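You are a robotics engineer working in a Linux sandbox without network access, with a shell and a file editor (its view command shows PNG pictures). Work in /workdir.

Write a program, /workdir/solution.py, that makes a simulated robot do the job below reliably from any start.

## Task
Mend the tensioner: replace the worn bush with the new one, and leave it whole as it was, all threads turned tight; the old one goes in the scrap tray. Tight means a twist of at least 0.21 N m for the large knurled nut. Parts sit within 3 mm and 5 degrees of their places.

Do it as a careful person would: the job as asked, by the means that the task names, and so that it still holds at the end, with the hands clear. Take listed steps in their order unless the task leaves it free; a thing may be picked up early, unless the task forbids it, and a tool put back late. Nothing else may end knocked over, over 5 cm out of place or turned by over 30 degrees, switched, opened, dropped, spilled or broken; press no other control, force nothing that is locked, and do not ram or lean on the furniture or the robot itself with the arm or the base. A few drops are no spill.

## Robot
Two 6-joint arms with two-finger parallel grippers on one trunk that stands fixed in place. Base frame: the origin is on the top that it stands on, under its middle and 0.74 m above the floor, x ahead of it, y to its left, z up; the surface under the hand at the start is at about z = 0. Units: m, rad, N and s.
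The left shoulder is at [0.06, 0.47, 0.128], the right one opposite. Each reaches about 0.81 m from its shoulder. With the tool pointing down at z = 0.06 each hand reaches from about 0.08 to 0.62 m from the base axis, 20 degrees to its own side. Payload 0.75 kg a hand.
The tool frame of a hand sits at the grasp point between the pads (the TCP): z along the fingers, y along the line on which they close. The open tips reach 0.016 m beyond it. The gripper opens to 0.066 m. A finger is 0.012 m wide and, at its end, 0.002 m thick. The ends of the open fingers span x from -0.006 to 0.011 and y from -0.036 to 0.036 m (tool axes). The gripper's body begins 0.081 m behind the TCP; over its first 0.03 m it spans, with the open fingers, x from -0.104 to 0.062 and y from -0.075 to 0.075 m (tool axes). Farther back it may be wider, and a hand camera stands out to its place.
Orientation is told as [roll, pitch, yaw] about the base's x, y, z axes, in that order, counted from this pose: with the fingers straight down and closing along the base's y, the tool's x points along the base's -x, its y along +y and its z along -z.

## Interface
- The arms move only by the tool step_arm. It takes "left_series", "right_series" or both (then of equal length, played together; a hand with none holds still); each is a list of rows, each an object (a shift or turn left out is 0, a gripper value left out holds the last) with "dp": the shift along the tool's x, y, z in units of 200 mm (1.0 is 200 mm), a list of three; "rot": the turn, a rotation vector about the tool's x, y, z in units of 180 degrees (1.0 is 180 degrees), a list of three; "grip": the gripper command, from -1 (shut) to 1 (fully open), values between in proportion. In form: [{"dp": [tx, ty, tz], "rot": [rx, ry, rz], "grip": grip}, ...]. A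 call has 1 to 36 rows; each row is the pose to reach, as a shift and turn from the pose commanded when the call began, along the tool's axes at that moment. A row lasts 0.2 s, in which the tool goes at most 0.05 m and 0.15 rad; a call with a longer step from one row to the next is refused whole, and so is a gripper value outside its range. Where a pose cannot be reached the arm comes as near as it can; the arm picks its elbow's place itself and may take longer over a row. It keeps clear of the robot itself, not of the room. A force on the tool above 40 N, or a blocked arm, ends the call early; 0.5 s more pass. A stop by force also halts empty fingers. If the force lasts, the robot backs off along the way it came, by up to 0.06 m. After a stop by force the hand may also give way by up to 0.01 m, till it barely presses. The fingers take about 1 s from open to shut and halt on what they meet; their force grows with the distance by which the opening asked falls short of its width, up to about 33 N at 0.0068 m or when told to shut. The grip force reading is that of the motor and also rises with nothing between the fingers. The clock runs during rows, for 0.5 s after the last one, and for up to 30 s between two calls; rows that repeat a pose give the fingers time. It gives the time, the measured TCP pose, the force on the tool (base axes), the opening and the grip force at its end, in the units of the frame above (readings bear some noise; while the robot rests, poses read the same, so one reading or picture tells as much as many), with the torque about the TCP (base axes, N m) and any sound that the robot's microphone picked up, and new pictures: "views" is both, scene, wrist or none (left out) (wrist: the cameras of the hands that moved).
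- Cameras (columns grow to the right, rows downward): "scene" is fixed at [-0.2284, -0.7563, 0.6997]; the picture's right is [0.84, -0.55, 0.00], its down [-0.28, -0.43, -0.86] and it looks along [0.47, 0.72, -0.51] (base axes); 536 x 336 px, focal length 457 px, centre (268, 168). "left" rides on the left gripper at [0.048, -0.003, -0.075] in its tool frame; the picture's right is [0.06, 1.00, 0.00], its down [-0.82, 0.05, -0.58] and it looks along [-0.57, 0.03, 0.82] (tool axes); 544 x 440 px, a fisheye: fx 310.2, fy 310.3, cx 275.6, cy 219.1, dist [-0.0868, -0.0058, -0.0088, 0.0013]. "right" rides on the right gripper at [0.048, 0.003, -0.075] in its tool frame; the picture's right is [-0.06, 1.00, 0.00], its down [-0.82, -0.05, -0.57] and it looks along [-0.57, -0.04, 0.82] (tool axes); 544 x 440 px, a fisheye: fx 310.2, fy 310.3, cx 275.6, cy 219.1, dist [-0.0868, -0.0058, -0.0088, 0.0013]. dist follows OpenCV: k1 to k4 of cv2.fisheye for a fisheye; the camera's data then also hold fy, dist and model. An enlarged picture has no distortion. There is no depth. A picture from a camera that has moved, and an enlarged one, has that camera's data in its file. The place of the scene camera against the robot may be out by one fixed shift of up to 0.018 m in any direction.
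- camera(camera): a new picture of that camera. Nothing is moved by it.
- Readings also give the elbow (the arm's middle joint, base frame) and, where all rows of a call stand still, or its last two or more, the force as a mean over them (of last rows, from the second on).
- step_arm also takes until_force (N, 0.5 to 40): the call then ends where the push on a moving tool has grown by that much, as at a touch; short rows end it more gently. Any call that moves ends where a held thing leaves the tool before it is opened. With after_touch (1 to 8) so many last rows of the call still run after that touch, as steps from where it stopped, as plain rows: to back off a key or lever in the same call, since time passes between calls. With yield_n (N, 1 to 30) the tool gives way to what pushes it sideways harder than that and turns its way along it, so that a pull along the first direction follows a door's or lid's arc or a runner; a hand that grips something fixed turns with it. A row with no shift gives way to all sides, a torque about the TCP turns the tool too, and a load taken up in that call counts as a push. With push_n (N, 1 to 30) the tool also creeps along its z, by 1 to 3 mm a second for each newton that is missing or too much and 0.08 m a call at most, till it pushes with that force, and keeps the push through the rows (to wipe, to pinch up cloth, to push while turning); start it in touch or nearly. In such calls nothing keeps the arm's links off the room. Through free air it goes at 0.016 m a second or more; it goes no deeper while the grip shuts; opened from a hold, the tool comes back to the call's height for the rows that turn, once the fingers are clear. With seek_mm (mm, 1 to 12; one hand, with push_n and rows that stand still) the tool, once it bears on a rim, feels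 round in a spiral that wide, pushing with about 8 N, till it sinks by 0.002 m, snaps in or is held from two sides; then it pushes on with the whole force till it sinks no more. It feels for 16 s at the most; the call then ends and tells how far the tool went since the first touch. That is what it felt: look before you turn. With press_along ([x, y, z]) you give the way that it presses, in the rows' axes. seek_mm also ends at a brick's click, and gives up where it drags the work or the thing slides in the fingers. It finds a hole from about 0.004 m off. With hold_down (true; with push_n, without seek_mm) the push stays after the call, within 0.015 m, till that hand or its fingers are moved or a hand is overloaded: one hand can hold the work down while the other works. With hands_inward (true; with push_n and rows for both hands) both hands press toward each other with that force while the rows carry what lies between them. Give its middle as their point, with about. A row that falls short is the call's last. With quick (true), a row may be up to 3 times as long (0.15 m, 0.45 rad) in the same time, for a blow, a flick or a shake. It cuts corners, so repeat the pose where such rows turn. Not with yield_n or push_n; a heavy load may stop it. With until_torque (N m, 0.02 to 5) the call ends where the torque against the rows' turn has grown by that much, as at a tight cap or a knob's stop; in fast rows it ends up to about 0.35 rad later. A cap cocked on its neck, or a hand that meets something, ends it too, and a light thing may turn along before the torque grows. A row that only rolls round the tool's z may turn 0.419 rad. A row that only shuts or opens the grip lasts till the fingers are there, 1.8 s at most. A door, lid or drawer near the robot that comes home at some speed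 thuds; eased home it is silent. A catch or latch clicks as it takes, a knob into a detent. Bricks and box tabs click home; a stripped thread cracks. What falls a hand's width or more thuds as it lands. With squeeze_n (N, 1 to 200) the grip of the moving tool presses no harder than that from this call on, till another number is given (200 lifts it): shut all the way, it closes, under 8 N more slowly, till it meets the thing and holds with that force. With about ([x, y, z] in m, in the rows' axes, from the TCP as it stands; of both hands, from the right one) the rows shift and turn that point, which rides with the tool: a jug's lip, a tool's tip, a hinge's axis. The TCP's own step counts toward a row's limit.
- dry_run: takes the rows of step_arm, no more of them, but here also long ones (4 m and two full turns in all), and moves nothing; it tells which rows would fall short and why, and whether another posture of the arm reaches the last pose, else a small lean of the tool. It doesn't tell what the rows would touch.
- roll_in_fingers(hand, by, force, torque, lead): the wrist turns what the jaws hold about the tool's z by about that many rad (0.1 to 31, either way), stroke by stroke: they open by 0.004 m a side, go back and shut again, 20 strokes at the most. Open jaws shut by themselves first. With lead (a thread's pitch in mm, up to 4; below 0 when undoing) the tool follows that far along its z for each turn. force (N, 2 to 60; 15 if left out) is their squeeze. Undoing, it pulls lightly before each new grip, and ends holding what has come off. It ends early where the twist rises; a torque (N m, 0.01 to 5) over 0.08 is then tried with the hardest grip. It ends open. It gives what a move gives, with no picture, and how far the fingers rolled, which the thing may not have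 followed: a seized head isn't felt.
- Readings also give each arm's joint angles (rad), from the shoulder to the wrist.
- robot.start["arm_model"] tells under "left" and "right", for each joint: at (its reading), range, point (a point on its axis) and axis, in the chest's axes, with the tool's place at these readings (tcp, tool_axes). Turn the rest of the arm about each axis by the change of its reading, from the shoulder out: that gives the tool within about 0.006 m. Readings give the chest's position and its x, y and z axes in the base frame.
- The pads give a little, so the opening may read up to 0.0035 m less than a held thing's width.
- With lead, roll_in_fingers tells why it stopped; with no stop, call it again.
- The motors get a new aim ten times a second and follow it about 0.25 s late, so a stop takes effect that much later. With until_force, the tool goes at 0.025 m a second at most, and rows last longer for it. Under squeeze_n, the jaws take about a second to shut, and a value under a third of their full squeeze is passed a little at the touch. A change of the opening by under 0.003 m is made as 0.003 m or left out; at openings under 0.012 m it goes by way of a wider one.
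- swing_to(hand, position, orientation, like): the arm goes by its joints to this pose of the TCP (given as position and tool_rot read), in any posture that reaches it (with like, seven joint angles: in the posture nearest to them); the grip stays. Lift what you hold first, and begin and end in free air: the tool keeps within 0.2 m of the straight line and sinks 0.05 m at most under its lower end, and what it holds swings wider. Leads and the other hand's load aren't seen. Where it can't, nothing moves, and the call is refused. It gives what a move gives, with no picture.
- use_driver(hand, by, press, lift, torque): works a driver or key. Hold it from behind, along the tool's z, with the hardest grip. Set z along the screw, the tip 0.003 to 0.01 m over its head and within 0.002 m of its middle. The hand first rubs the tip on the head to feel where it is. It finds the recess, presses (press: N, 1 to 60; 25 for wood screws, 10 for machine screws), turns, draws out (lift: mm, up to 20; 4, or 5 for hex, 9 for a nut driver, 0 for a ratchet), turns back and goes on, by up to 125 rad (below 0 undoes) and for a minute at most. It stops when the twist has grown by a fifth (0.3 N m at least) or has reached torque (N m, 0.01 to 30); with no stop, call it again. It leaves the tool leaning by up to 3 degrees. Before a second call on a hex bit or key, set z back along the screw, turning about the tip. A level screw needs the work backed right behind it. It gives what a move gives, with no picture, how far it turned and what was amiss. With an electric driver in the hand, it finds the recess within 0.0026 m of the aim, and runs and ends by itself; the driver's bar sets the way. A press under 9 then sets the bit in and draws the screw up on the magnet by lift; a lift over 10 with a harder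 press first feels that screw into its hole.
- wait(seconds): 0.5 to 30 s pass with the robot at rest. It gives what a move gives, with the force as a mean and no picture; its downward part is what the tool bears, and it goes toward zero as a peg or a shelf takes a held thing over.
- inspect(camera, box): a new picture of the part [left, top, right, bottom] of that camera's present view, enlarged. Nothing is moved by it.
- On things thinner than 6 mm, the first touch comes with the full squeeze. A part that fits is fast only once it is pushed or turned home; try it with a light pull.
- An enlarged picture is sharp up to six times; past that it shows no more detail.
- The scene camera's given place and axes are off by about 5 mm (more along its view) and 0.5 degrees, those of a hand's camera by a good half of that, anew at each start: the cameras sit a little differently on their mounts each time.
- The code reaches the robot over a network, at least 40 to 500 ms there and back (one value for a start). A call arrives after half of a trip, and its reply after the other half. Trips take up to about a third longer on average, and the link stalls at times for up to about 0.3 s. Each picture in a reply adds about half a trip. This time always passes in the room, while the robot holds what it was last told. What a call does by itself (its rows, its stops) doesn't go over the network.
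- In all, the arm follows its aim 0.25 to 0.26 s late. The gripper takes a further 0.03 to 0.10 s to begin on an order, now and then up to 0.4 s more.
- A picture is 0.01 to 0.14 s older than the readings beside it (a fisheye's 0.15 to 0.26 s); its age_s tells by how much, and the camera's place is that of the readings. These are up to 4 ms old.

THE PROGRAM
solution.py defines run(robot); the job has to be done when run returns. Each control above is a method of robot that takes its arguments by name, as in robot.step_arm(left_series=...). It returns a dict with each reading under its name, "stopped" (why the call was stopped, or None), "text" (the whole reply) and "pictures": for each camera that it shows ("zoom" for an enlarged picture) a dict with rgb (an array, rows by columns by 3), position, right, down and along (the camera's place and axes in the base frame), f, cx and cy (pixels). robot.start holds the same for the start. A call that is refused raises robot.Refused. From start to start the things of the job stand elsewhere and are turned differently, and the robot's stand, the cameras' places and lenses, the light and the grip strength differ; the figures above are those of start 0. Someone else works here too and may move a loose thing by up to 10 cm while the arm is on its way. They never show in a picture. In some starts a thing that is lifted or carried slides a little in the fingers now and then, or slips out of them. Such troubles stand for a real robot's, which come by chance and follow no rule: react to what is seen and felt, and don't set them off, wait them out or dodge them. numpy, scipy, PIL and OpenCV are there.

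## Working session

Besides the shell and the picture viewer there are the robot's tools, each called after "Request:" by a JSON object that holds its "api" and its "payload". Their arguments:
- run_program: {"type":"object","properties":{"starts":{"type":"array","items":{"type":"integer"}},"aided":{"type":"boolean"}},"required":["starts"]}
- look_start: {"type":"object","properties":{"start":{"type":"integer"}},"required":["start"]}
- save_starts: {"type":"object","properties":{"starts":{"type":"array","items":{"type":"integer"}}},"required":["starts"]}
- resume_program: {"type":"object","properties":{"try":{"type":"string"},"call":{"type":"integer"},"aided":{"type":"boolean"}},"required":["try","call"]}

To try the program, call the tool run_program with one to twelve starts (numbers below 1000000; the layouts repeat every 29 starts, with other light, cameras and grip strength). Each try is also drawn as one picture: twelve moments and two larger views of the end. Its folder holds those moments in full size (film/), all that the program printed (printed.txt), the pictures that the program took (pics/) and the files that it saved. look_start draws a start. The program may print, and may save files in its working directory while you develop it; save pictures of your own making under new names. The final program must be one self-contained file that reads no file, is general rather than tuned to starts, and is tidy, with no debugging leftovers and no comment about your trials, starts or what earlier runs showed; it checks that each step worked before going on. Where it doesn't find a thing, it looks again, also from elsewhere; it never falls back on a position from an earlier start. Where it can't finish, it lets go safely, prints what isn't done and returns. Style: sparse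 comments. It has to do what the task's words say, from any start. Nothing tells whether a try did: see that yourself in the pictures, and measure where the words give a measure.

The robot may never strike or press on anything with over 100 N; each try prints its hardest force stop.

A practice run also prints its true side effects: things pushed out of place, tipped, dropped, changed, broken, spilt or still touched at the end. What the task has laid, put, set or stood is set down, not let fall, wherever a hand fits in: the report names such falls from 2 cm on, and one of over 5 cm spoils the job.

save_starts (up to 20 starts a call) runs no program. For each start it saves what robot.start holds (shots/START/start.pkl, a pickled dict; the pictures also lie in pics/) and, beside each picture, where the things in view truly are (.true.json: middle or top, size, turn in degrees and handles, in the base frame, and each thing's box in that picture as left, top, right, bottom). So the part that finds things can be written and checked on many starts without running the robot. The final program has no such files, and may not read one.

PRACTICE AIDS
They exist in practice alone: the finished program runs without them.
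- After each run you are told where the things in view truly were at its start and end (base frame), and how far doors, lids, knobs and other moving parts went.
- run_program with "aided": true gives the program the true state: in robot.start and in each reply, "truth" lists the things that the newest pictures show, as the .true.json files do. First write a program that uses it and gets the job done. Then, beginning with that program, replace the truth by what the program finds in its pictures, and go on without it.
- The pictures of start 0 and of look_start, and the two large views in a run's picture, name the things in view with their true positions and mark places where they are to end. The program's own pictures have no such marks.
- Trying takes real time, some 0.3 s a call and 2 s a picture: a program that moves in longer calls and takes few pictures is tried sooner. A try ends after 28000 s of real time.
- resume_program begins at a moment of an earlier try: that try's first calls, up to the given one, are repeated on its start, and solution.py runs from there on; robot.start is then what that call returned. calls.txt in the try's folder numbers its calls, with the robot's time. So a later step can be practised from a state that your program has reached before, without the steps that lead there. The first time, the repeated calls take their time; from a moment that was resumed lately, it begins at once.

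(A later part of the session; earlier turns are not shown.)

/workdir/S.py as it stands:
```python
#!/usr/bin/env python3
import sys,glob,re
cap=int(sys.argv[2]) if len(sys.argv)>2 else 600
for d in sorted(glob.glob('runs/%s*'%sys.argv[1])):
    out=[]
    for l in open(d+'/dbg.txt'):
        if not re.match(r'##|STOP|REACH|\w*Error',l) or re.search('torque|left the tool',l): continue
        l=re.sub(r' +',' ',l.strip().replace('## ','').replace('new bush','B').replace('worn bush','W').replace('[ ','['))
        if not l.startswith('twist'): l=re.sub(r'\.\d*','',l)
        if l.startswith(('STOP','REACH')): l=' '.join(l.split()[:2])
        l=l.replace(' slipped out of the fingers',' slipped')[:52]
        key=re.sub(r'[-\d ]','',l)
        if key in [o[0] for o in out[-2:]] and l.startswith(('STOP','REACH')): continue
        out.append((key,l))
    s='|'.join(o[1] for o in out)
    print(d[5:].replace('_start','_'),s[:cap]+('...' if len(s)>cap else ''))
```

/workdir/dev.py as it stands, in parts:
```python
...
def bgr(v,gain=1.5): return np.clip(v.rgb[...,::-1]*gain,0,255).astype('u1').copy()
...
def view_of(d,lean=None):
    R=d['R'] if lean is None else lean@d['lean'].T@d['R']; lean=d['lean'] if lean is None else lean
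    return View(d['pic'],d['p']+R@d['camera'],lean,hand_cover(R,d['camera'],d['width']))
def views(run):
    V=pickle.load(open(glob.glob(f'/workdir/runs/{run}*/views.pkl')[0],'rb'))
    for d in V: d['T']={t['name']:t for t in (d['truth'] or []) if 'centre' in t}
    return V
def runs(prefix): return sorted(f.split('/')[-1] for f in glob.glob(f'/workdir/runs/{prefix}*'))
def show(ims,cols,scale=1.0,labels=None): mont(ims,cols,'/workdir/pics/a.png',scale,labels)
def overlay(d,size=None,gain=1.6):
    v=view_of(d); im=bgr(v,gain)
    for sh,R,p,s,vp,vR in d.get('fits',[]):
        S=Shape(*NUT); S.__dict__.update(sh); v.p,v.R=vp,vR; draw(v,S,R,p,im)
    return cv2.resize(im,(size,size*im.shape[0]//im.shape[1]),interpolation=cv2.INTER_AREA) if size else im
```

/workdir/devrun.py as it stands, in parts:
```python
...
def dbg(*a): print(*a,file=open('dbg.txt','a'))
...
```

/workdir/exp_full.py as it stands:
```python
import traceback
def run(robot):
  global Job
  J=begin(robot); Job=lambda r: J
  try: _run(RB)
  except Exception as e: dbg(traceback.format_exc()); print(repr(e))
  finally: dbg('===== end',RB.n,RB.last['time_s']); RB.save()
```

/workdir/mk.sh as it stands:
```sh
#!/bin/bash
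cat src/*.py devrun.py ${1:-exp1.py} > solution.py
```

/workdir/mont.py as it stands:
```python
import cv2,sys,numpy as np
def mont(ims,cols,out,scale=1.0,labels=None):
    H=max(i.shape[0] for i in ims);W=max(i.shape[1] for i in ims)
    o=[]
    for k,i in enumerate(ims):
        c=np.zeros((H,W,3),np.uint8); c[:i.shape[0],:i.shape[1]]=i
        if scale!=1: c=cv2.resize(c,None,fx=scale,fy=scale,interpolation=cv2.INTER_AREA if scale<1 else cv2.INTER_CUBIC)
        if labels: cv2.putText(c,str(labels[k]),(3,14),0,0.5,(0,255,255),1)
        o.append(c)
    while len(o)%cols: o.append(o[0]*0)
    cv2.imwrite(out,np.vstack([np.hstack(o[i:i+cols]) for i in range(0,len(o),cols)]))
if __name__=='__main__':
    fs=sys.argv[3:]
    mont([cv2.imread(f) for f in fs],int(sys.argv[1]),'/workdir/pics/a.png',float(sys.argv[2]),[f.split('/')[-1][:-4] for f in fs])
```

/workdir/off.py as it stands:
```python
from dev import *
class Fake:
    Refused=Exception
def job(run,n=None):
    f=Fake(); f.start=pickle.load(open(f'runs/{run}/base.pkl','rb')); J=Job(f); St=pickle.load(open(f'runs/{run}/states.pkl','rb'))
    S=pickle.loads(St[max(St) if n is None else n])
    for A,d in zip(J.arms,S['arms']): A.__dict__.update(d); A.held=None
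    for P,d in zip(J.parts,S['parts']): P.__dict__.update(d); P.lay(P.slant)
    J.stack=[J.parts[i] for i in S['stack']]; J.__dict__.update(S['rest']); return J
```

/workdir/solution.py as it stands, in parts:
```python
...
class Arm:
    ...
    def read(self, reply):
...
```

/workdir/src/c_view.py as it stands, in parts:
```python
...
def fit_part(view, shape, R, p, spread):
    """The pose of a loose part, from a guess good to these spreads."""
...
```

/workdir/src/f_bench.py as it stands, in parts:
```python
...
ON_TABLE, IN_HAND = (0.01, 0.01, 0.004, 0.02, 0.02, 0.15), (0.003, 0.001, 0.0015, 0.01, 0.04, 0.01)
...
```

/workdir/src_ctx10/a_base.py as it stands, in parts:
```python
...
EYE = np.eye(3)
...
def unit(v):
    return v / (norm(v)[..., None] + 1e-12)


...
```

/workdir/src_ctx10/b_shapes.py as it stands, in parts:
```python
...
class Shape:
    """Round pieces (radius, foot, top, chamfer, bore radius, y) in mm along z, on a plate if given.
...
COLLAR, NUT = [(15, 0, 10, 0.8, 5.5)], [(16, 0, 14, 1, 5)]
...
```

```bash
cd /workdir && python3 - <<'E'
from dev import *
V=views('060_start3030')
ids=[30,31,32,33,34,35]
show([cv2.resize(bgr(view_of(V[i]),1.2),(400,400)) for i in ids],6,0.8,[str(i) for i in ids])
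for i in ids: print(i,V[i]['n'],V[i]['t'],V[i]['p'],V[i]['width'])
E
sed -n 215,226p runs/060_start3030/calls.txt | cut -c1-160
```

```text
30 218 321.2 [ 0.22 -0.03  0.14] 0.054
31 220 323.0 [ 0.22 -0.03  0.09] 0.054
32 223 325.7 [ 0.21 -0.03  0.06] 0.054
33 224 325.7 [ 0.21 -0.03  0.06] 0.054
34 225 325.7 [ 0.21 -0.03  0.06] 0.054
35 229 331.2 [ 0.19 -0.1   0.22] 0.066
215 314.3 s step_arm
216 318.0 s step_arm
217 321.2 s step_arm
218 321.4 s inspect
219 323.0 s step_arm
220 323.2 s inspect
221 324.6 s step_arm
222 325.7 s step_arm
223 325.8 s inspect
224 326.1 s camera
225 326.4 s inspect
226 328.1 s step_arm
```

View /workdir/pics/a.png

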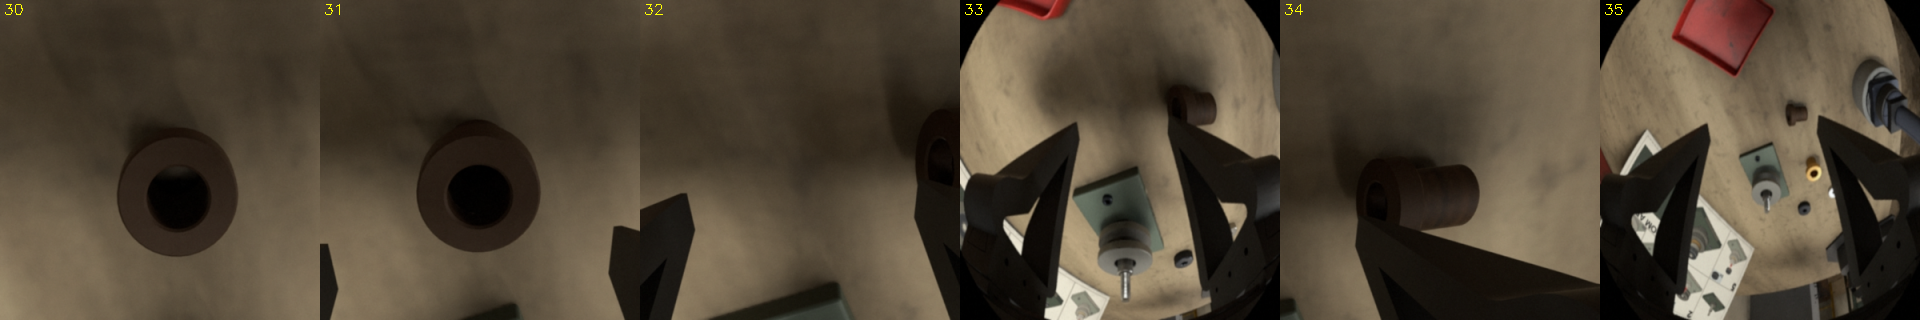

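```bash
cd /workdir && ./mk.sh exp_full.py && python3 -c "import ast;ast.parse(open('solution.py').read())" && awk 'length>120' src/*.py | wc -l
```

```text
0
```

Request:
{"api": "run_program", "payload": {"starts": [3028,3032,3033,3034,3035,3036,3037,3038,3039,3040,3041,3042]}}

```text
start 3028: the program ran to its end; ended at 1004 s after 805 calls; force stops 0; side effects: none; picture: runs/061_start3028/film.png
truly, at the start (base frame, m): jockey pulley middle [0.26, -0.01, 0.037], turned -90.0 degrees; new bush middle [0.343, 0.025, 0.017], turned -92.0 degrees; steel end collar middle [0.26, -0.01, 0.065], turned -90.0 degrees; large knurled nut middle [0.26, -0.01, 0.077], turned -90.0 degrees; worn bush middle [0.26, -0.01, 0.043], turned -90.0 degrees; scrap tray top [0.353, -0.314, 0.004], turned -106.0 degrees; scrap tray middle [0.353, -0.314, 0.015], turned -106.0 degrees; leaflet middle [0.592, -0.023, 0.133], turned -100.0 degrees
truly, at the end (base frame, m): jockey pulley middle [0.26, -0.01, 0.037], turned -88.0 degrees; new bush middle [0.26, -0.01, 0.043], turned -143.0 degrees; steel end collar middle [0.289, 0.135, 0.005], turned -79.0 degrees; large knurled nut middle [0.186, 0.19, 0.007], turned 58.0 degrees; worn bush middle [0.349, -0.318, 0.021], turned 112.0 degrees; scrap tray top [0.353, -0.314, 0.004], turned -106.0 degrees; scrap tray middle [0.353, -0.314, 0.015], turned -106.0 degrees
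Could not fit collar: the collar cannot be got back.
Not done: fit collar, fit nut.

start 3032: the program ran to its end; ended at 868 s after 552 calls; force stops 0; side effects: none; picture: runs/061_start3032/film.png
truly, at the start (base frame, m): jockey pulley middle [0.21, 0.04, 0.037], turned -90.0 degrees; new bush middle [0.129, -0.014, 0.017], turned -30.0 degrees; steel end collar middle [0.21, 0.04, 0.065], turned -90.0 degrees; large knurled nut middle [0.21, 0.04, 0.077], turned -90.0 degrees; worn bush middle [0.21, 0.04, 0.043], turned -90.0 degrees; scrap tray top [0.337, -0.186, 0.004], turned -86.0 degrees; scrap tray middle [0.337, -0.186, 0.015], turned -86.0 degrees; leaflet middle [0.542, -0.063, 0.133], turned -97.0 degrees
truly, at the end (base frame, m): jockey pulley middle [0.21, 0.04, 0.037], turned -110.0 degrees; new bush middle [0.21, 0.04, 0.043], turned -59.0 degrees; steel end collar middle [0.21, 0.04, 0.065], turned -91.0 degrees; large knurled nut middle [0.21, 0.04, 0.077], turned -104.0 degrees; worn bush middle [0.331, -0.185, 0.021], turned 98.0 degrees; scrap tray top [0.337, -0.186, 0.004], turned -86.0 degrees; scrap tray middle [0.337, -0.186, 0.015], turned -86.0 degrees; leaflet middle [0.542, -0.063, 0.133], turned -97.0 degrees
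The bush is replaced and the nut is tight.

start 3033: the program ran to its end; ended at 910 s after 570 calls; force stops 0; side effects: none; picture: runs/061_start3033/film.png
truly, at the start (base frame, m): jockey pulley middle [0.21, 0.04, 0.037], turned -90.0 degrees; new bush middle [0.193, -0.093, 0.017], turned 25.0 degrees; steel end collar middle [0.21, 0.04, 0.065], turned -90.0 degrees; large knurled nut middle [0.21, 0.04, 0.077], turned -90.0 degrees; worn bush middle [0.21, 0.04, 0.043], turned -90.0 degrees; scrap tray top [0.328, -0.223, 0.004], turned -102.0 degrees; scrap tray middle [0.328, -0.223, 0.015], turned -102.0 degrees; leaflet middle [0.56, 0.002, 0.133], turned -93.0 degrees
truly, at the end (base frame, m): jockey pulley middle [0.21, 0.04, 0.037], turned -118.0 degrees; new bush middle [0.21, 0.04, 0.043], turned 18.0 degrees; steel end collar middle [0.21, 0.04, 0.065], turned -90.0 degrees; large knurled nut middle [0.21, 0.04, 0.077], turned -101.0 degrees; worn bush middle [0.327, -0.223, 0.021], turned 152.0 degrees; scrap tray top [0.328, -0.223, 0.004], turned -102.0 degrees; scrap tray middle [0.328, -0.223, 0.015], turned -102.0 degrees
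The bush is replaced and the nut is tight.

start 3034: the program ran to its end; ended at 656 s after 514 calls; force stops 0; side effects: none; picture: runs/061_start3034/film.png
truly, at the start (base frame, m): jockey pulley middle [0.26, 0.09, 0.037], turned -90.0 degrees; new bush middle [0.171, 0.081, 0.017], turned 155.0 degrees; steel end collar middle [0.26, 0.09, 0.065], turned -90.0 degrees; large knurled nut middle [0.26, 0.09, 0.077], turned -90.0 degrees; worn bush middle [0.26, 0.09, 0.043], turned -90.0 degrees; scrap tray top [0.325, -0.154, 0.004], turned -92.0 degrees; scrap tray middle [0.325, -0.154, 0.015], turned -92.0 degrees; leaflet middle [0.571, 0.075, 0.133], turned -79.0 degrees
truly, at the end (base frame, m): jockey pulley middle [0.26, 0.09, 0.037], turned -91.0 degrees; new bush middle [0.26, 0.09, 0.043], turned 120.0 degrees; steel end collar middle [0.26, 0.09, 0.065], turned -90.0 degrees; large knurled nut middle [0.26, 0.09, 0.077], turned -84.0 degrees; worn bush middle [0.327, -0.156, 0.021], turned 108.0 degrees; scrap tray top [0.325, -0.154, 0.004], turned -92.0 degrees; scrap tray middle [0.325, -0.154, 0.015], turned -92.0 degrees; leaflet middle [0.571, 0.075, 0.133], turned -79.0 degrees
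The bush is replaced and the nut is tight.

start 3035: the program ran to its end; ended at 799 s after 537 calls; force stops 0; side effects: none; picture: runs/061_start3035/film.png
truly, at the start (base frame, m): jockey pulley middle [0.26, 0.09, 0.037], turned -90.0 degrees; new bush middle [0.341, 0.122, 0.017], turned -171.0 degrees; steel end collar middle [0.26, 0.09, 0.065], turned -90.0 degrees; large knurled nut middle [0.26, 0.09, 0.077], turned -90.0 degrees; worn bush middle [0.26, 0.09, 0.043], turned -90.0 degrees; scrap tray top [0.34, -0.149, 0.004], turned -121.0 degrees; scrap tray middle [0.34, -0.149, 0.015], turned -121.0 degrees; leaflet middle [0.584, 0.048, 0.133], turned -88.0 degrees; axle grease tin middle [0.65, 0.56, 0.035], turned -5.0 degrees
truly, at the end (base frame, m): jockey pulley middle [0.26, 0.09, 0.037], turned -78.0 degrees; new bush middle [0.26, 0.09, 0.043], turned -159.0 degrees; steel end collar middle [0.26, 0.09, 0.065], turned -101.0 degrees; large knurled nut middle [0.26, 0.09, 0.077], turned -102.0 degrees; worn bush middle [0.339, -0.15, 0.021], turned 117.0 degrees; scrap tray top [0.34, -0.149, 0.004], turned -121.0 degrees; scrap tray middle [0.34, -0.149, 0.015], turned -121.0 degrees
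The bush is replaced and the nut is tight.

start 3036: the program ran to its end; ended at 1167 s after 720 calls; force stops 0; side effects: none; picture: runs/061_start3036/film.png
truly, at the start (base frame, m): jockey pulley middle [0.16, 0.09, 0.037], turned -90.0 degrees; new bush middle [0.275, 0.074, 0.017], turned 26.0 degrees; steel end collar middle [0.16, 0.09, 0.065], turned -90.0 degrees; large knurled nut middle [0.16, 0.09, 0.077], turned -90.0 degrees; worn bush middle [0.16, 0.09, 0.043], turned -90.0 degrees; scrap tray top [0.168, -0.119, 0.004], turned -93.0 degrees; leaflet middle [0.426, 0.081, 0.133], turned -86.0 degrees; scrap tray middle [0.168, -0.119, 0.015], turned -93.0 degrees; axle grease tin middle [0.55, 0.56, 0.035], turned -5.0 degrees
truly, at the end (base frame, m): jockey pulley middle [0.16, 0.09, 0.037], turned -92.0 degrees; new bush middle [0.16, 0.09, 0.043], turned 115.0 degrees; steel end collar middle [0.16, 0.09, 0.065], turned -91.0 degrees; large knurled nut middle [0.16, 0.09, 0.077], turned -107.0 degrees; worn bush middle [0.171, -0.118, 0.021], turned 33.0 degrees; scrap tray top [0.168, -0.119, 0.004], turned -93.0 degrees; leaflet middle [0.426, 0.081, 0.133], turned -86.0 degrees; bronze billet middle [0.56, -0.41, 0.031], turned -90.0 degrees; scrap tray middle [0.168, -0.119, 0.015], turned -93.0 degrees
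The bush is replaced and the nut is tight.

start 3037: the program ran to its end; ended at 896 s after 556 calls; force stops 0; side effects: none; picture: runs/061_start3037/film.png
truly, at the start (base frame, m): jockey pulley middle [0.26, 0.04, 0.037], turned -90.0 degrees; new bush middle [0.373, -0.011, 0.017], turned 19.0 degrees; steel end collar middle [0.26, 0.04, 0.065], turned -90.0 degrees; large knurled nut middle [0.26, 0.04, 0.077], turned -90.0 degrees; worn bush middle [0.26, 0.04, 0.043], turned -90.0 degrees; scrap tray top [0.223, -0.259, 0.004], turned -53.0 degrees; scrap tray middle [0.223, -0.259, 0.015], turned -53.0 degrees; leaflet middle [0.556, -0.049, 0.133], turned -104.0 degrees
truly, at the end (base frame, m): jockey pulley middle [0.26, 0.04, 0.037], turned -84.0 degrees; new bush middle [0.26, 0.04, 0.043], turned 21.0 degrees; steel end collar middle [0.26, 0.04, 0.065], turned -90.0 degrees; large knurled nut middle [0.26, 0.04, 0.077], turned -103.0 degrees; worn bush middle [0.221, -0.262, 0.021], turned 81.0 degrees; scrap tray top [0.223, -0.259, 0.004], turned -53.0 degrees; scrap tray middle [0.223, -0.259, 0.015], turned -53.0 degrees; leaflet middle [0.556, -0.049, 0.133], turned -104.0 degrees
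The bush is replaced and the nut is tight.

start 3038: the program ran to its end; ended at 715 s after 528 calls; force stops 0; side effects: none; picture: runs/061_start3038/film.png
truly, at the start (base frame, m): jockey pulley middle [0.26, 0.09, 0.037], turned -90.0 degrees; new bush middle [0.159, 0.009, 0.017], turned 75.0 degrees; steel end collar middle [0.26, 0.09, 0.065], turned -90.0 degrees; large knurled nut middle [0.26, 0.09, 0.077], turned -90.0 degrees; worn bush middle [0.26, 0.09, 0.043], turned -90.0 degrees; scrap tray top [0.28, -0.209, 0.004], turned -126.0 degrees; leaflet middle [0.497, 0.194, 0.133], turned -78.0 degrees; scrap tray middle [0.28, -0.209, 0.015], turned -126.0 degrees
truly, at the end (base frame, m): jockey pulley middle [0.26, 0.09, 0.037], turned -81.0 degrees; new bush middle [0.26, 0.09, 0.043], turned 100.0 degrees; steel end collar middle [0.259, 0.09, 0.065], turned -90.0 degrees; large knurled nut middle [0.26, 0.09, 0.077], turned -86.0 degrees; worn bush middle [0.28, -0.209, 0.021], turned 101.0 degrees; scrap tray top [0.28, -0.209, 0.004], turned -126.0 degrees; scrap tray middle [0.28, -0.209, 0.015], turned -126.0 degrees; leaflet middle [0.497, 0.194, 0.133], turned -78.0 degrees
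The bush is replaced and the nut is tight.

start 3039: the program ran to its end; ended at 963 s after 727 calls; force stops 0; side effects: none; picture: runs/061_start3039/film.png
truly, at the start (base frame, m): jockey pulley middle [0.21, 0.04, 0.037], turned -90.0 degrees; new bush middle [0.264, -0.072, 0.017], turned -10.0 degrees; steel end collar middle [0.21, 0.04, 0.065], turned -90.0 degrees; large knurled nut middle [0.21, 0.04, 0.077], turned -90.0 degrees; worn bush middle [0.21, 0.04, 0.043], turned -90.0 degrees; scrap tray top [0.074, -0.158, 0.004], turned -67.0 degrees; leaflet middle [0.478, -0.073, 0.133], turned -99.0 degrees; scrap tray middle [0.074, -0.158, 0.015], turned -67.0 degrees
truly, at the end (base frame, m): jockey pulley middle [0.21, 0.04, 0.037], turned -90.0 degrees; new bush middle [0.21, 0.04, 0.043], turned -5.0 degrees; steel end collar middle [0.21, 0.041, 0.065], turned -91.0 degrees; large knurled nut middle [0.21, 0.04, 0.077], turned -180.0 degrees; worn bush middle [0.075, -0.161, 0.021], turned 120.0 degrees; scrap tray top [0.074, -0.158, 0.004], turned -67.0 degrees; leaflet middle [0.478, -0.073, 0.133], turned -99.0 degrees; scrap tray middle [0.074, -0.158, 0.015], turned -67.0 degrees
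The bush is replaced and the nut is tight.

start 3040: the program ran to its end; ended at 772 s after 625 calls; force stops 0; side effects: none; picture: runs/061_start3040/film.png
truly, at the start (base frame, m): jockey pulley middle [0.06, 0.09, 0.037], turned -90.0 degrees; new bush middle [0.13, -0.027, 0.017], turned -111.0 degrees; steel end collar middle [0.06, 0.09, 0.065], turned -90.0 degrees; large knurled nut middle [0.06, 0.09, 0.077], turned -90.0 degrees; worn bush middle [0.06, 0.09, 0.043], turned -90.0 degrees; scrap tray top [0.115, -0.177, 0.004], turned -72.0 degrees; leaflet middle [0.399, 0.038, 0.133], turned -89.0 degrees; scrap tray middle [0.115, -0.177, 0.015], turned -72.0 degrees; axle grease tin middle [0.45, 0.56, 0.035], turned -5.0 degrees; bronze billet middle [0.46, -0.41, 0.031], turned -90.0 degrees
truly, at the end (base frame, m): jockey pulley middle [0.06, 0.09, 0.037], turned -107.0 degrees; new bush middle [0.06, 0.09, 0.043], turned -145.0 degrees; steel end collar middle [0.06, 0.09, 0.065], turned -89.0 degrees; large knurled nut middle [0.06, 0.09, 0.077], turned 45.0 degrees; worn bush middle [0.113, -0.172, 0.021], turned 9.0 degrees; scrap tray top [0.115, -0.177, 0.004], turned -72.0 degrees; bronze billet middle [0.46, -0.41, 0.031], turned -90.0 degrees; scrap tray middle [0.115, -0.177, 0.015], turned -72.0 degrees; leaflet middle [0.399, 0.038, 0.133], turned -89.0 degrees; axle grease tin middle [0.45, 0.56, 0.035], turned -5.0 degrees
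The bush is replaced and the nut is tight.

start 3041: the program ran to its end; ended at 772 s after 558 calls; force stops 0; side effects: none; picture: runs/061_start3041/film.png
truly, at the start (base frame, m): jockey pulley middle [0.26, 0.09, 0.037], turned -90.0 degrees; new bush middle [0.361, 0.022, 0.017], turned -32.0 degrees; steel end collar middle [0.26, 0.09, 0.065], turned -90.0 degrees; large knurled nut middle [0.26, 0.09, 0.077], turned -90.0 degrees; worn bush middle [0.26, 0.09, 0.043], turned -90.0 degrees; scrap tray top [0.18, -0.073, 0.004], turned -70.0 degrees; leaflet middle [0.513, -0.048, 0.133], turned -91.0 degrees; scrap tray middle [0.18, -0.073, 0.015], turned -70.0 degrees
truly, at the end (base frame, m): jockey pulley middle [0.26, 0.09, 0.037], turned -92.0 degrees; new bush middle [0.26, 0.09, 0.043], turned 68.0 degrees; steel end collar middle [0.26, 0.09, 0.065], turned -90.0 degrees; large knurled nut middle [0.26, 0.09, 0.077], turned -85.0 degrees; worn bush middle [0.182, -0.07, 0.021], turned 80.0 degrees; scrap tray top [0.18, -0.073, 0.004], turned -70.0 degrees; scrap tray middle [0.18, -0.073, 0.015], turned -70.0 degrees; leaflet middle [0.513, -0.048, 0.133], turned -91.0 degrees
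The bush is replaced and the nut is tight.

start 3042: the program ran to its end; ended at 1128 s after 713 calls; force stops 0; side effects: none; picture: runs/061_start3042/film.png
truly, at the start (base frame, m): jockey pulley middle [0.16, 0.09, 0.037], turned -90.0 degrees; new bush middle [0.3, 0.106, 0.017], turned -79.0 degrees; steel end collar middle [0.16, 0.09, 0.065], turned -90.0 degrees; large knurled nut middle [0.16, 0.09, 0.077], turned -90.0 degrees; worn bush middle [0.16, 0.09, 0.043], turned -90.0 degrees; scrap tray top [0.279, -0.08, 0.004], turned 49.0 degrees; scrap tray middle [0.279, -0.08, 0.015], turned 49.0 degrees; leaflet middle [0.503, 0.048, 0.133], turned -87.0 degrees
truly, at the end (base frame, m): jockey pulley middle [0.16, 0.09, 0.037], turned -89.0 degrees; new bush middle [0.16, 0.09, 0.043], turned 31.0 degrees; steel end collar middle [0.16, 0.09, 0.065], turned -78.0 degrees; large knurled nut middle [0.16, 0.09, 0.077], turned -86.0 degrees; worn bush middle [0.277, -0.094, 0.021], turned 86.0 degrees; scrap tray top [0.281, -0.08, 0.004], turned 47.0 degrees; scrap tray middle [0.281, -0.08, 0.015], turned 47.0 degrees; bronze billet middle [0.56, -0.41, 0.031], turned -90.0 degrees; leaflet middle [0.503, 0.048, 0.133], turned -87.0 degrees; axle grease tin middle [0.55, 0.56, 0.035], turned -5.0 degrees
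The bush is replaced and the nut is tight.
```

```bash
cd /workdir && ./S.py 061 400; awk '/===== fit_collar/,0' runs/061_start3028/dbg.txt | grep -v '^    s' | cut -c1-150 | head -50
```

```text
061_3028 found collar [293 134 11] 0|no pick collar|found collar [293 133 11] 0|no pick collar|found collar [293 133 11] 0|no pick collar|found collar [293 133 11 ] 0|no pick collar|found collar [293 133 11] 0|no pick collar|found collar [215 100 17] 0|no pick collar|found collar [286 146 14] 0|dislodged collar [286 146 14] 0|no pick collar|found collar [225 99 13] 0|no pick collar|found collar [286 147 14...
061_3032 no pick W|twist 0.38
061_3033 found B [172 -141 0] 0|no pick B|twist 0.39
061_3034 twist 0.37
061_3035 found B [349 44 1] 0|no pick B|twist 0.39
061_3036 FAILED 199 the W slipped|REACH 205|FAILED 564 the nut has turned in the fingers|twist 0.37
061_3037 twist 0.37
061_3038 twist 0.37
061_3039 FAILED 83 the nut slipped|FAILED 138 the nut slipped|twist 0.41
061_3040 twist 0.38
061_3041 twist 0.38
061_3042 FAILED 252 the B slipped|found B [281 20 2] 78|FAILED 290 the B slipped|found B [317 -26 3] 78|dislodged B [135 -94 -6] 78|no pick B|stand_up B [135 -94 -6] 78 55|stand_up B [113 -179 2] 0 168|twist 0.38
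===== fit_collar call 332 t 471.5
  sight v48 collar False [284.81 133.08  10.  ]   0.28
  hints v49 [('1.00', array([218.,  92.])), ('0.98', array([292., 126.]))]
   P v50 0.31 d [-2.07  3.12  1.3 ] [-0.1  -0.42 -0.13]
  sight v50 collar False [217.81  92.08  10.  ]   0.31
  sight v51 collar False [291.81 126.08  10.  ]   0.29
  tray False [ 344.   -322.      6.36]
  hints v52 [('1.00', array([228.,  98.])), ('0.95', array([306., 128.])), ('0.65', array([ 316., -112.]))]
   P v53 0.33 d [ 2.02 -0.06  3.21] [-0.06 -0.02  0.01]
  sight v53 collar False [227.81  98.08  10.  ]  slant 0 yaw -56 0.33
  sight v54 collar False [305.81 128.08  10.  ]  slant 0 yaw -56 0.29
   P v55 0.33 d [-3.11  9.2  -2.03] [-0.01  0.14  4.48]
  sight v55 collar False [ 315.81 -111.92   10.  ]  slant 0 yaw -56 0.33
  tray False [ 344.   -322.      6.36]
  hints v56 [('0.99', array([292., 134.])), ('0.95', array([222., 100.])), ('0.57', array([202.,  88.]))]
   P v57 0.36 d [0.2  1.89 1.68] [ 0.41 -0.1   0.08]
  sight v57 collar True [291.81 134.08  10.  ] [1.67 0.9  1.68] slant 0 yaw -56 0.36
## found collar [293.49 134.98  11.68] 0.0 
## no pick collar
  sight v58 collar False [293.49 134.98  10.  ]  slant 0 yaw -56 0.29
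  hints v59 [('1.00', array([220.,  96.])), ('0.96', array([294., 126.]))]
   P v60 0.34 d [ 0.42 -1.08  0.59] [-0.13 -0.25 -0.06]
  sight v60 collar False [220.49  95.98  10.  ]  slant 0 yaw -56 0.34
   P v61 0.33 d [ 2.2   0.86 -9.5 ] [0.08 0.04 0.02]
  sight v61 collar False [294.49 125.98  10.  ]  slant 0 yaw -56 0.33
  tray False [ 344.   -322.      6.36]
  hints v62 [('1.00', array([228.,  96.])), ('1.00', array([306., 128.])), ('0.64', array([ 310., -112.]))]
   P v63 0.32 d [0.9  0.37 4.65] [-0.26 -0.41  0.08]
  sight v63 collar False [228.49  95.98  10.  ]  slant 0 yaw -56 0.32
  sight v64 collar False [306.49 127.98  10.  ]  slant 0 yaw -56 0.26
   P v65 0.33 d [-0.18  9.66 -1.9 ] [ 0.02 -0.92  3.46]
  sight v65 collar False [ 310.49 -112.02   10.  ]  slant 0 yaw -56 0.33
  tray False [ 344.   -322.      6.36]
  hints v66 [('0.98', array([292., 132.])), ('0.97', array([218.,  96.])), ('0.55', array([224., 118.]))]
   P v67 0.36 d [-0.59  2.18  1.07] [ 0.36 -0.07  0.07]
  sight v67 collar True [292.49 131.98  10.  ] [1.46 1.72 1.07] slant 0 yaw -56 0.36
## found collar [293.95 133.7   11.07] 0.0 
## no pick collar
   P v68 0.31 d [ 9.19 -2.63 -9.93] [0.14 0.12 0.02]
  sight v68 collar False [293.95 133.7   10.  ]  slant 0 yaw -56 0.31
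  hints v69 [('1.00', array([221.,  97.])), ('0.97', array([295., 127.])), ('0.44', array([227.,  75.]))]
   P v70 0.31 d [ 1.09 -1.07  1.05] [ 0.18 -0.31  0.07]
  sight v70 collar False [220.95  96.7   10.  ]  slant 0 yaw -56 0.31
  sight v71 collar False [294.95 126.7   10.  ]  slant 0 yaw -56 0.28
  sight v72 collar False [226.95  74.7   10.  ]  slant 0 yaw -56 0.15
  tray False [ 344.   -322.      6.36]
  hints v73 [('1.00', array([229.,  97.])), ('0.94', array([307., 127.])), ('0.64', array([ 305., -111.]))]
   P v74 0.33 d [ 0.62 -0.65  4.75] [-0.31 -0.37 -0.06]
  sight v74 collar False [228.95  96.7   10.  ]  slant 0 yaw -56 0.33
  sight v75 collar False [306.95 126.7   10.  ]  slant 0 yaw -56 0.26
```

```bash
cd /workdir && awk '/===== take_off_collar/,/===== fit_collar/' runs/061_start3028/dbg.txt | grep -v '^    s' | grep -v goto| cut -c1-130 ; python3 - <<'E'
from dev import *
V=views('061_start3028')
ids=[48,50,51,54,57,58]
show([overlay(V[i],400,1.2) for i in ids]+[cv2.resize(bgr(view_of(V[i]),1.2),(400,400)) for i in ids],6,0.75,[str(i) for i in ids])
E
```

```text
===== take_off_collar call 92 t 155.3
   T v11 3 0.41 d [ 0.61 -0.76  1.11] [-0.47  0.96 -1.06]
   T v12 3 0.46 d [-0.74 -0.53 -0.4 ] [ 0.46 -1.56  1.39]
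 close collar True l #102 t170 p[255.6 -12.9  79.4] w28.8 F[ 4.1 -9.3  0.2] T[-0.04  0.01 -0.01]
   P v13 0.69 d [-0.42  0.14  0.51] [-0.01  0.35  0.  ]
  held [ 1.26  0.14 15.63] [0.08 0.19 0.  ] []
   P v15 0.60 d [ 0.01  0.   -0.07] [ 0.   -0.24 -0.  ]
  held [ 1.25  0.14 15.7 ] [ 0.07 -0.05  0.  ] []
 set [0.29 0.14 0.  ] l #127 t197 p[281.  131.   63.9] w48.0 F[ 0.3 -1.  -5.7] T[-0.19 -0.07  0.03]
   P v16 0.44 d [ 0.09 -0.68 -0.22] [ 0.08 -0.2   0.  ]
  sight v16 collar True [285.32 133.54   3.41] [-0.51 -0.46 -0.22]  0.44
===== take_out_bush call 128 t 197.1
   T v17 2 0.55 d [-2.65  6.78 -8.85] [ 0.98 -1.55 -7.69]
  tray True [ 342.   -308.      0.14]
  hints v17 [('0.91', array([330.,   9.]))]
   P v18 0.56 d [ 6.01  9.56 -7.58] [-0.7   1.28  0.03]
  sight v18 new bush True [330.3    8.82  -0.25] [ 6.01  9.56 -7.58]  0.56
 lane 0 bend 0 gap 49
   T v19 2 0.47 d [-27.04   5.86  -1.25] [1.86 4.7  5.9 ]
   T v20 2 0.46 d [2.37 0.74 0.11] [-0.4  -0.19 -1.83]
   T v21 2 0.41 d [ 0.96 -1.29  0.13] [-0.48 -0.15 -0.99]
 beside -14
   T v22 2 0.46 d [-0.63  1.58  0.29] [-0.66 -0.26  4.01]
   T v23 2 0.45 d [ 0.89 -1.06 -0.41] [0.28 0.73 0.76]
   T v24 2 0.47 d [-0.16  0.14 -0.79] [-0.12  0.15  0.57]
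 close worn bush True l #163 t251 p[257.1  -9.6  70.2] w31.0 F[  6.2 -15.3   1. ] T[ 0.41  0.16 -0.01]
   P v25 0.53 d [0.82 0.26 0.85] [-0.05 -1.66 -0.  ]
  held [ 0.47  0.26 40.94] [-0.2  -1.78  0.  ] []
   P v27 0.52 d [0.22 0.   0.3 ] [ 0.04 -0.33  0.  ]
  held [ 0.26  0.26 40.62] [-0.24 -2.11  0.  ] []
 set [ 0.17 -0.04  0.  ] l #210 t320 p[167.4 -47.6  86.6] w48.0 F[-0.2 -1.7 -4.2] T[-0.19  0.01  0.02]
   P v28 0.52 d [-0.84  0.08  0.24] [0.06 0.18 0.01]
  sight v28 worn bush True [165.78 -45.34   3.53] [-0.26  0.81  0.24]  0.52
===== scrap_bush call 211 t 320.3
   P v29 0.59 d [-1.99 -2.73 -6.58] [-0.35  0.15  0.01]
  sight v29 worn bush True [165.53 -44.53   2.36] [-3.29  0.77 -6.58]  0.59
   P v30 0.57 d [ 0.85  0.32 -0.31] [-0.67 -0.05  0.07]
  sight v30 worn bush True [162.24 -43.76  -4.22] [ 0.62 -0.67 -0.31]  0.57
   P v31 0.56 d [0.69 0.67 0.13] [-0.85  0.19  0.06]
  sight v31 worn bush True [162.86 -44.42  -4.53] [ 0.88 -0.37  0.13]  0.56
 close worn bush True r #223 t337 p[164.5 -42.9  37.9] w31.0 F[0.3 2.1 7.2] T[-0.26  0.18 -0.05]
   P v32 0.53 d [ 0.09 -0.02  0.25] [ 0.1  0.5 -0. ]
  held [ 2.12 -0.02 42.  ] [-0.05  0.72  0.  ] []
  tray True [ 343.   -323.      6.36]
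  tray True [ 344.   -326.      6.36]
   P v35 0.48 d [-0.16  0.02  0.04] [ 0.11  0.15 -0.  ]
   P v35 0.34 d [1.39 0.09 0.93] [-0.04 -3.5  -0.01]
   P v35 0.43 d [-1.62 -0.06 -0.67] [ 0.1   3.21 -0.01]
   P v35 0.33 d [-0.98  0.22 -1.16] [-0.04 -0.12 -0.  ]
   P v35 0.33 d [-1.47  0.2   0.38] [-0.05 -0.38 -0.  ]
  held [ 2.28  0.01 41.96] [-0.17  0.87  0.  ] []
 set [ 0.34 -0.33  0.01] r #241 t359 p[ 344.2 -321.5   91.8] w48.0 F[ 0.6 -0.6 -6.7] T[ 0.04 -0.27  0.05]
  tray True [ 344.   -322.      6.36]
   P v37 0.57 d [-6.41 -2.17 -1.17] [ 0.13  0.55 -0.09]
  sight v37 worn bush True [ 343.75 -321.86    3.77] [-4.7  -4.87 -1.17]  0.57
===== fit_bush call 245 t 362.7
   P v38 0.47 d [4.79 4.8  1.76] [-0.11 -0.34 -0.01]
  sight v38 new bush True [336.3   18.38   2.36] [4.79 4.8  1.76]  0.47
   P v39 0.44 d [-0.2  -0.26 -0.37] [-0.06 -0.25 -0.02]
  sight v39 new bush True [341.09  23.19   4.12] [-0.2  -0.26 -0.37]  0.44
   P v40 0.47 d [-0.04  0.   -0.49] [-0.11 -0.95 -0.13]
  sight v40 new bush True [340.9   22.93   3.75] [-0.04  0.   -0.49]  0.47
 close new bush True l #257 t376 p[342.4  22.1  44.4] w31.0 F[-5.8  9.7 -0.4] T[-0.12 -0.18  0.01]
   P v41 0.52 d [-1.21  0.13  0.03] [ 0.1  -1.03  0.  ]
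  held [ 2.75  0.13 41.09] [-0.08 -1.25 -0.  ] []
   P v42 0.58 d [-0.07  0.05 -0.03] [ 0.1  -0.04  0.  ]
  held [ 2.82  0.18 41.12] [-0.18 -1.29 -0.  ] []
   T v43 0 0.49 d [0.56 0.4  6.18] [-3.13  1.38 -1.35]
   T v44 0 0.49 d [ 1.75 -1.6  -3.63] [ 3.57  1.93 -0.21]
   P v45 0.59 d [-0.58 -0.05  0.18] [-0.03  0.84  0.  ]
  held [ 3.4   0.13 40.95] [-0.15 -0.45 -0.  ] []
   T v46 0 0.48 d [-4.01 -0.12  4.27] [-0.37 -2.94  0.35]
   T v47 2 0.41 d [ 2.95  0.01 -0.13] [2.03 3.26 0.05]
  feel 81 -> 86.3
  feel 53 -> 53.0
  feel 50 -> 45.2
 gauge new bush 24.8
===== fit_collar call 332 t 471.5Traceback (most recent call last):
  File "<stdin>", line 4, in <module>
  File "/workdir/dev.py", line 18, in show
    def show(ims,cols,scale=1.0,labels=None): mont(ims,cols,'/workdir/pics/a.png',scale,labels)
                                              ~~~~^^^^^^^^^^^^^^^^^^^^^^^^^^^^^^^^^^^^^^^^^^^^^
  File "/workdir/mont.py", line 8, in mont
    if labels: cv2.putText(c,str(labels[k]),(3,14),0,0.5,(0,255,255),1)
                                 ~~~~~~^^^
IndexError: list index out of range
```

View /workdir/pics/a.png

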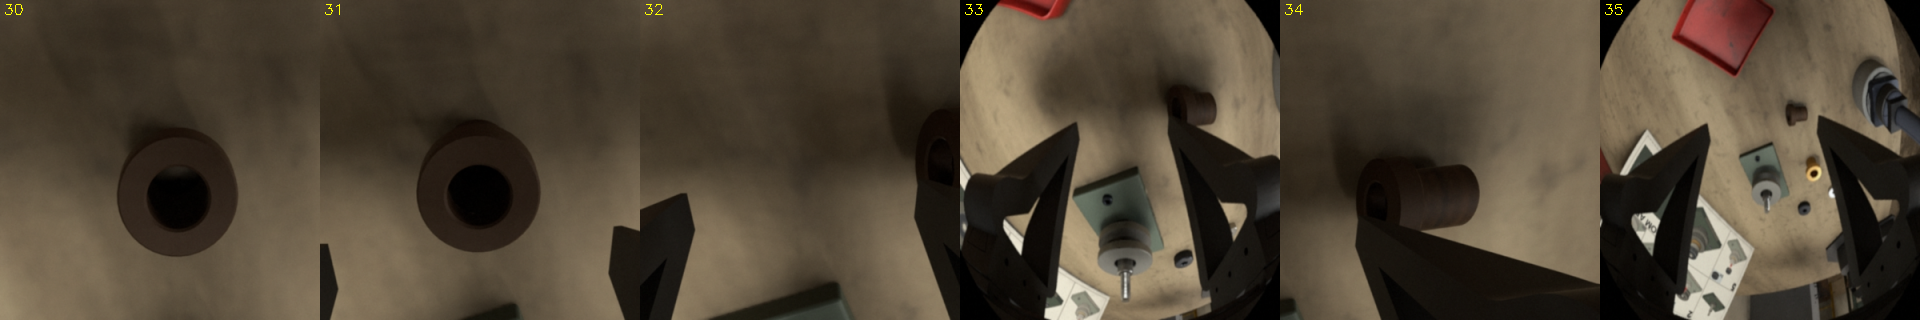

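```bash
cd /workdir && python3 - <<'E'
from dev import *
V=views('061_start3028')
ids=[16,48,50,51,54,57]
a=[overlay(V[i],400,1.0) for i in ids]+[cv2.resize(bgr(view_of(V[i]),1.0),(400,400)) for i in ids]
a+=[cv2.resize(overlay(V[i],None,1.0)[:,52:492],(400,400)) for i in (43,44,46,47,49,52)]
show(a,6,0.78,[str(i) for i in ids*2+[43,44,46,47,49,52]])
E
```

```text
(no output)
```

View /workdir/pics/a.png

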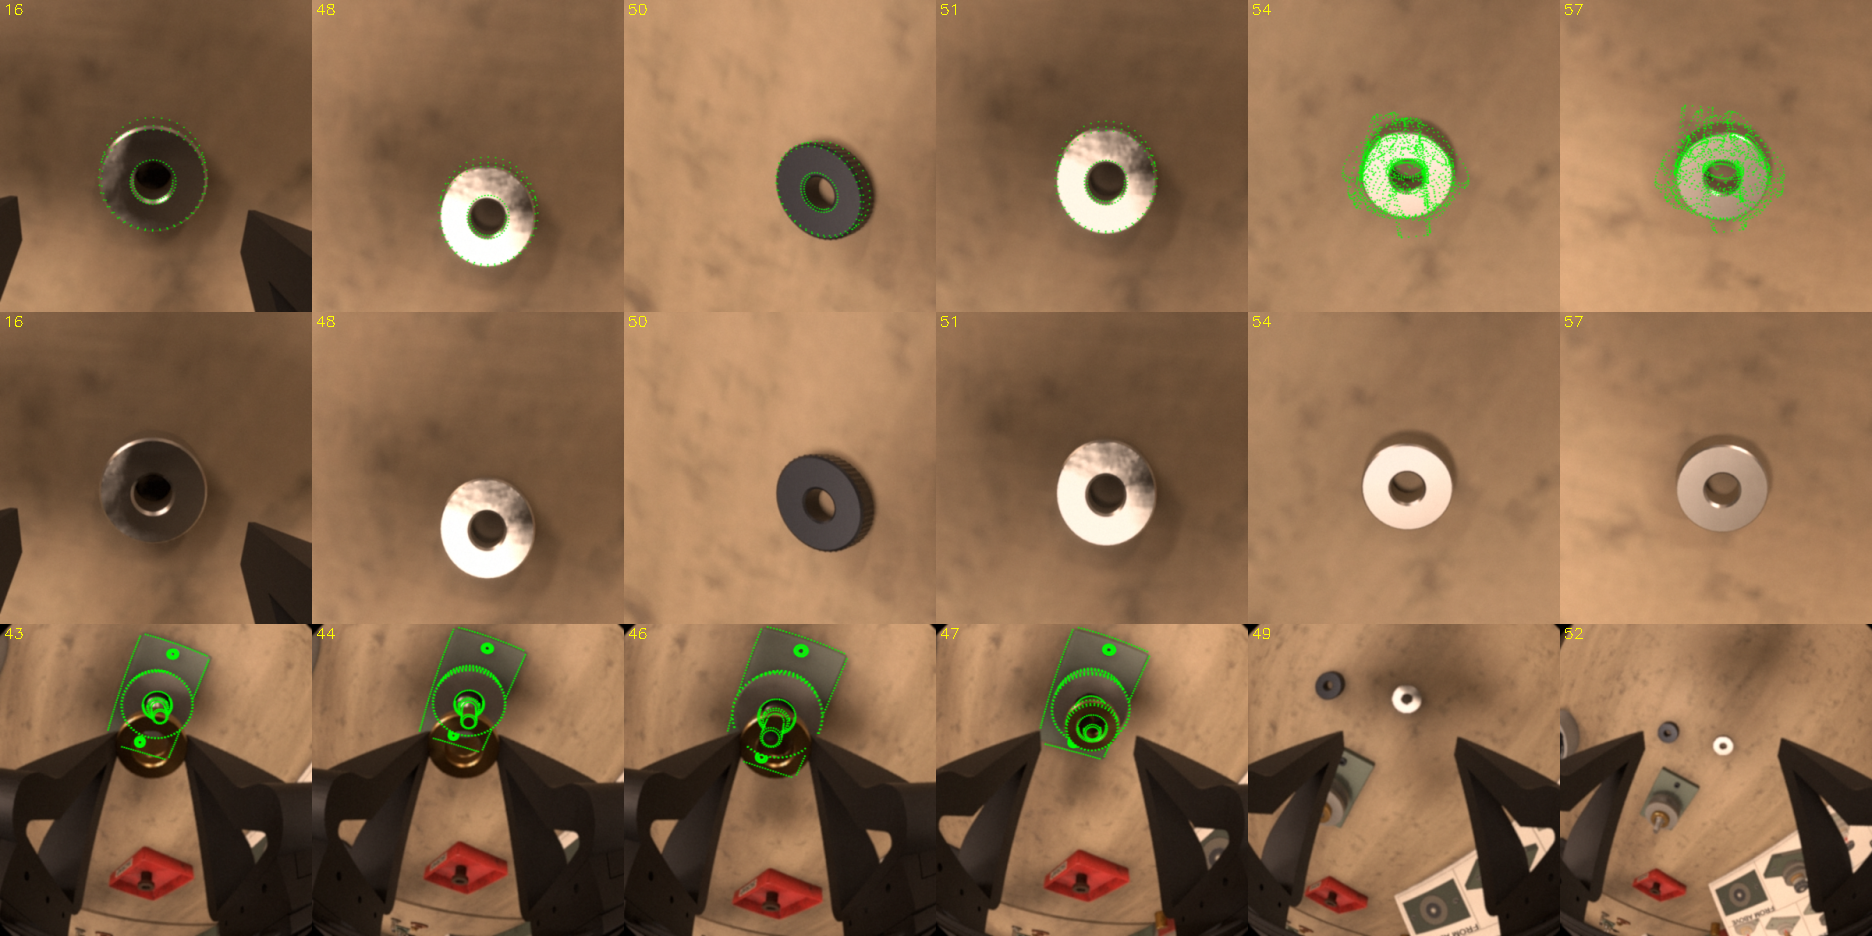

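```bash
cd /workdir && cat > t32.py <<'E'
from off import *
import re
S={}
for run in sum([runs(r) for r in ('043','045','052','058','059','060','061')],[]):
    txt=open(f'runs/{run}/dbg.txt').read()
    for m in re.finditer(r'sight v(\d+) (.+?) (True|False) \[(.*?)\](.*) (\d\.\d\d)\n',txt):
        S.setdefault((m[2],m[3]),[]).append((float(m[6]),run,int(m[1]),float(m[4].split()[2])))
for k,v in sorted(S.items()):
    v=[x for x in v if x[1]!='061_start3028']
    print(k,len(v),np.percentile([x[0] for x in v],[0,2,10,50,90,100]),'z',np.percentile([x[3] for x in v],[0,10,50,90,100]))
print([x for x in S['collar','False'] if x[1]!='061_start3028' and x[0]>.2])
print(sorted(S['collar','True'])[:25])
J=job('061_start3028',332); print([(p.name,p.place) for p in J.parts],J.site)
V=views('061_start3028')
for i in (48,51,58):
    d=V[i]; v=view_of(d); sh,R,p,s,v.p,v.R=d['fits'][0]
    for z in (0.010,0.006,0.002,-0.002):
        g=p+unit(p-v.p)*(z-p[2])/unit(p-v.p)[2]
        R1,p1,s1=fit_part(v,Shape(*COLLAR),EYE,g,ON_TABLE); print(i,z,'%.2f'%s1,p1*1e3)
E
python3 t32.py
```

```text
('collar', 'False') 51 [0.04 0.06 0.14 0.23 0.34 0.66] z [-3.8  -1.32  0.02  2.62  5.85]
('collar', 'True') 331 [0.35 0.37 0.4  0.48 0.54 0.61] z [-8.86 -2.52 -0.45  1.62  5.85]
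('new bush', 'False') 62 [0.02 0.03 0.05 0.18 0.63 0.75] z [-7.52 -2.55 -0.27  4.09  5.36]
('new bush', 'True') 635 [0.35 0.42 0.48 0.57 0.64 0.71] z [-9.83 -2.73 -0.03  2.88  8.97]
('nut', 'False') 7 [0.03 0.03 0.04 0.07 0.41 0.67] z [-1.32 -0.8   2.64  2.65  2.67]
('nut', 'True') 349 [0.43 0.47 0.49 0.53 0.7  0.76] z [-8.45 -1.18  1.06  3.32  5.93]
('worn bush', 'False') 308 [0.01 0.03 0.16 0.23 0.31 0.53] z [-6.67 -3.31 -3.31 -0.48  5.36]
('worn bush', 'True') 508 [0.35 0.42 0.5  0.55 0.61 0.67] z [-6.67 -2.2   1.42  7.7  17.63]
[(0.32, '043_start2040', 98, 2.09), (0.34, '043_start2040', 100, 2.09), (0.25, '043_start2040', 101, 2.09), (0.34, '043_start2040', 103, 2.09), (0.22, '043_start2040', 105, 2.09), (0.34, '043_start2058', 61, -2.5), (0.34, '043_start2058', 63, -2.5), (0.35, '045_start2047', 58, 2.62), (0.35, '045_start2047', 60, 2.62), (0.21, '045_start2047', 61, 2.62), (0.33, '045_start2047', 63, 2.62), (0.23, '045_start2083', 53, -1.32), (0.21, '058_start5026', 17, 0.02), (0.24, '058_start5026', 18, 0.02), (0.22, '058_start5026', 20, 0.02), (0.23, '058_start5026', 22, 0.02), (0.29, '058_start5026', 24, 0.02), (0.22, '058_start5026', 28, 0.02), (0.27, '058_start5026', 30, 0.02), (0.35, '058_start5026', 64, -0.56), (0.26, '058_start5026', 67, 0.62), (0.26, '058_start5026', 69, 0.62), (0.21, '058_start5026', 72, -0.56), (0.41, '058_start5026', 73, -0.56), (0.25, '058_start5026', 74, -0.56), (0.31, '058_start5026', 80, -0.56), (0.3, '058_start5026', 81, -0.56), (0.23, '058_start5026', 84, -0.56), (0.66, '058_start5026', 86, -0.56), (0.27, '058_start5026', 88, -0.56), (0.34, '060_start3028', 69, 5.85), (0.33, '060_start3028', 71, 5.85)]
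[(0.35, '058_start5026', 32, 0.02), (0.35, '058_start5026', 66, -0.56), (0.35, '060_start3027', 57, 1.47), (0.35, '061_start3028', 88, 10.0), (0.35, '061_start3028', 99, 10.0), (0.35, '061_start3028', 126, 10.0), (0.35, '061_start3028', 168, 14.41), (0.36, '043_start2042', 48, 4.41), (0.36, '060_start3024', 50, -0.59), (0.36, '060_start3028', 72, 5.85), (0.36, '061_start3028', 57, 10.0), (0.36, '061_start3028', 67, 10.0), (0.36, '061_start3028', 78, 10.0), (0.36, '061_start3028', 163, 13.72), (0.36, '061_start3028', 171, 12.58), (0.36, '061_start3028', 189, 10.0), (0.37, '043_start2040', 108, 2.09), (0.37, '045_start2030', 53, 0.98), (0.37, '059_start3015', 81, -3.67), (0.37, '061_start3028', 141, 10.0), (0.37, '061_start3028', 159, 10.0), (0.37, '061_start3028', 224, 12.3), (0.38, '043_start2040', 94, 2.09), (0.38, '052_start3005', 89, -0.45), (0.38, '058_start5090', 105, -3.69)]
[('nut', array([0.2 , 0.11, 0.01])), ('collar', array([0.28, 0.13, 0.  ])), ('worn bush', array([ 0.34, -0.33,  0.  ])), ('new bush', None)] [ 0.26 -0.01  0.01]
48 0.01 0.35 [295.8  126.02   2.13]
48 0.006 0.37 [295.97 125.74   0.98]
48 0.002 0.37 [296.1  125.51  -0.13]
48 -0.002 0.39 [296.28 125.17  -1.82]
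51 0.01 0.29 [295.26 126.26   4.59]
51 0.006 0.34 [295.96 125.61   1.6 ]
51 0.002 0.38 [296.24 125.29   0.25]
51 -0.002 0.38 [296.42 125.01  -1.1 ]
58 0.01 0.31 [296.31 124.56  -0.85]
58 0.006 0.37 [296.48 124.13  -2.57]
58 0.002 0.42 [296.59 123.91  -3.64]
58 -0.002 0.46 [296.68 123.71  -4.61]
```

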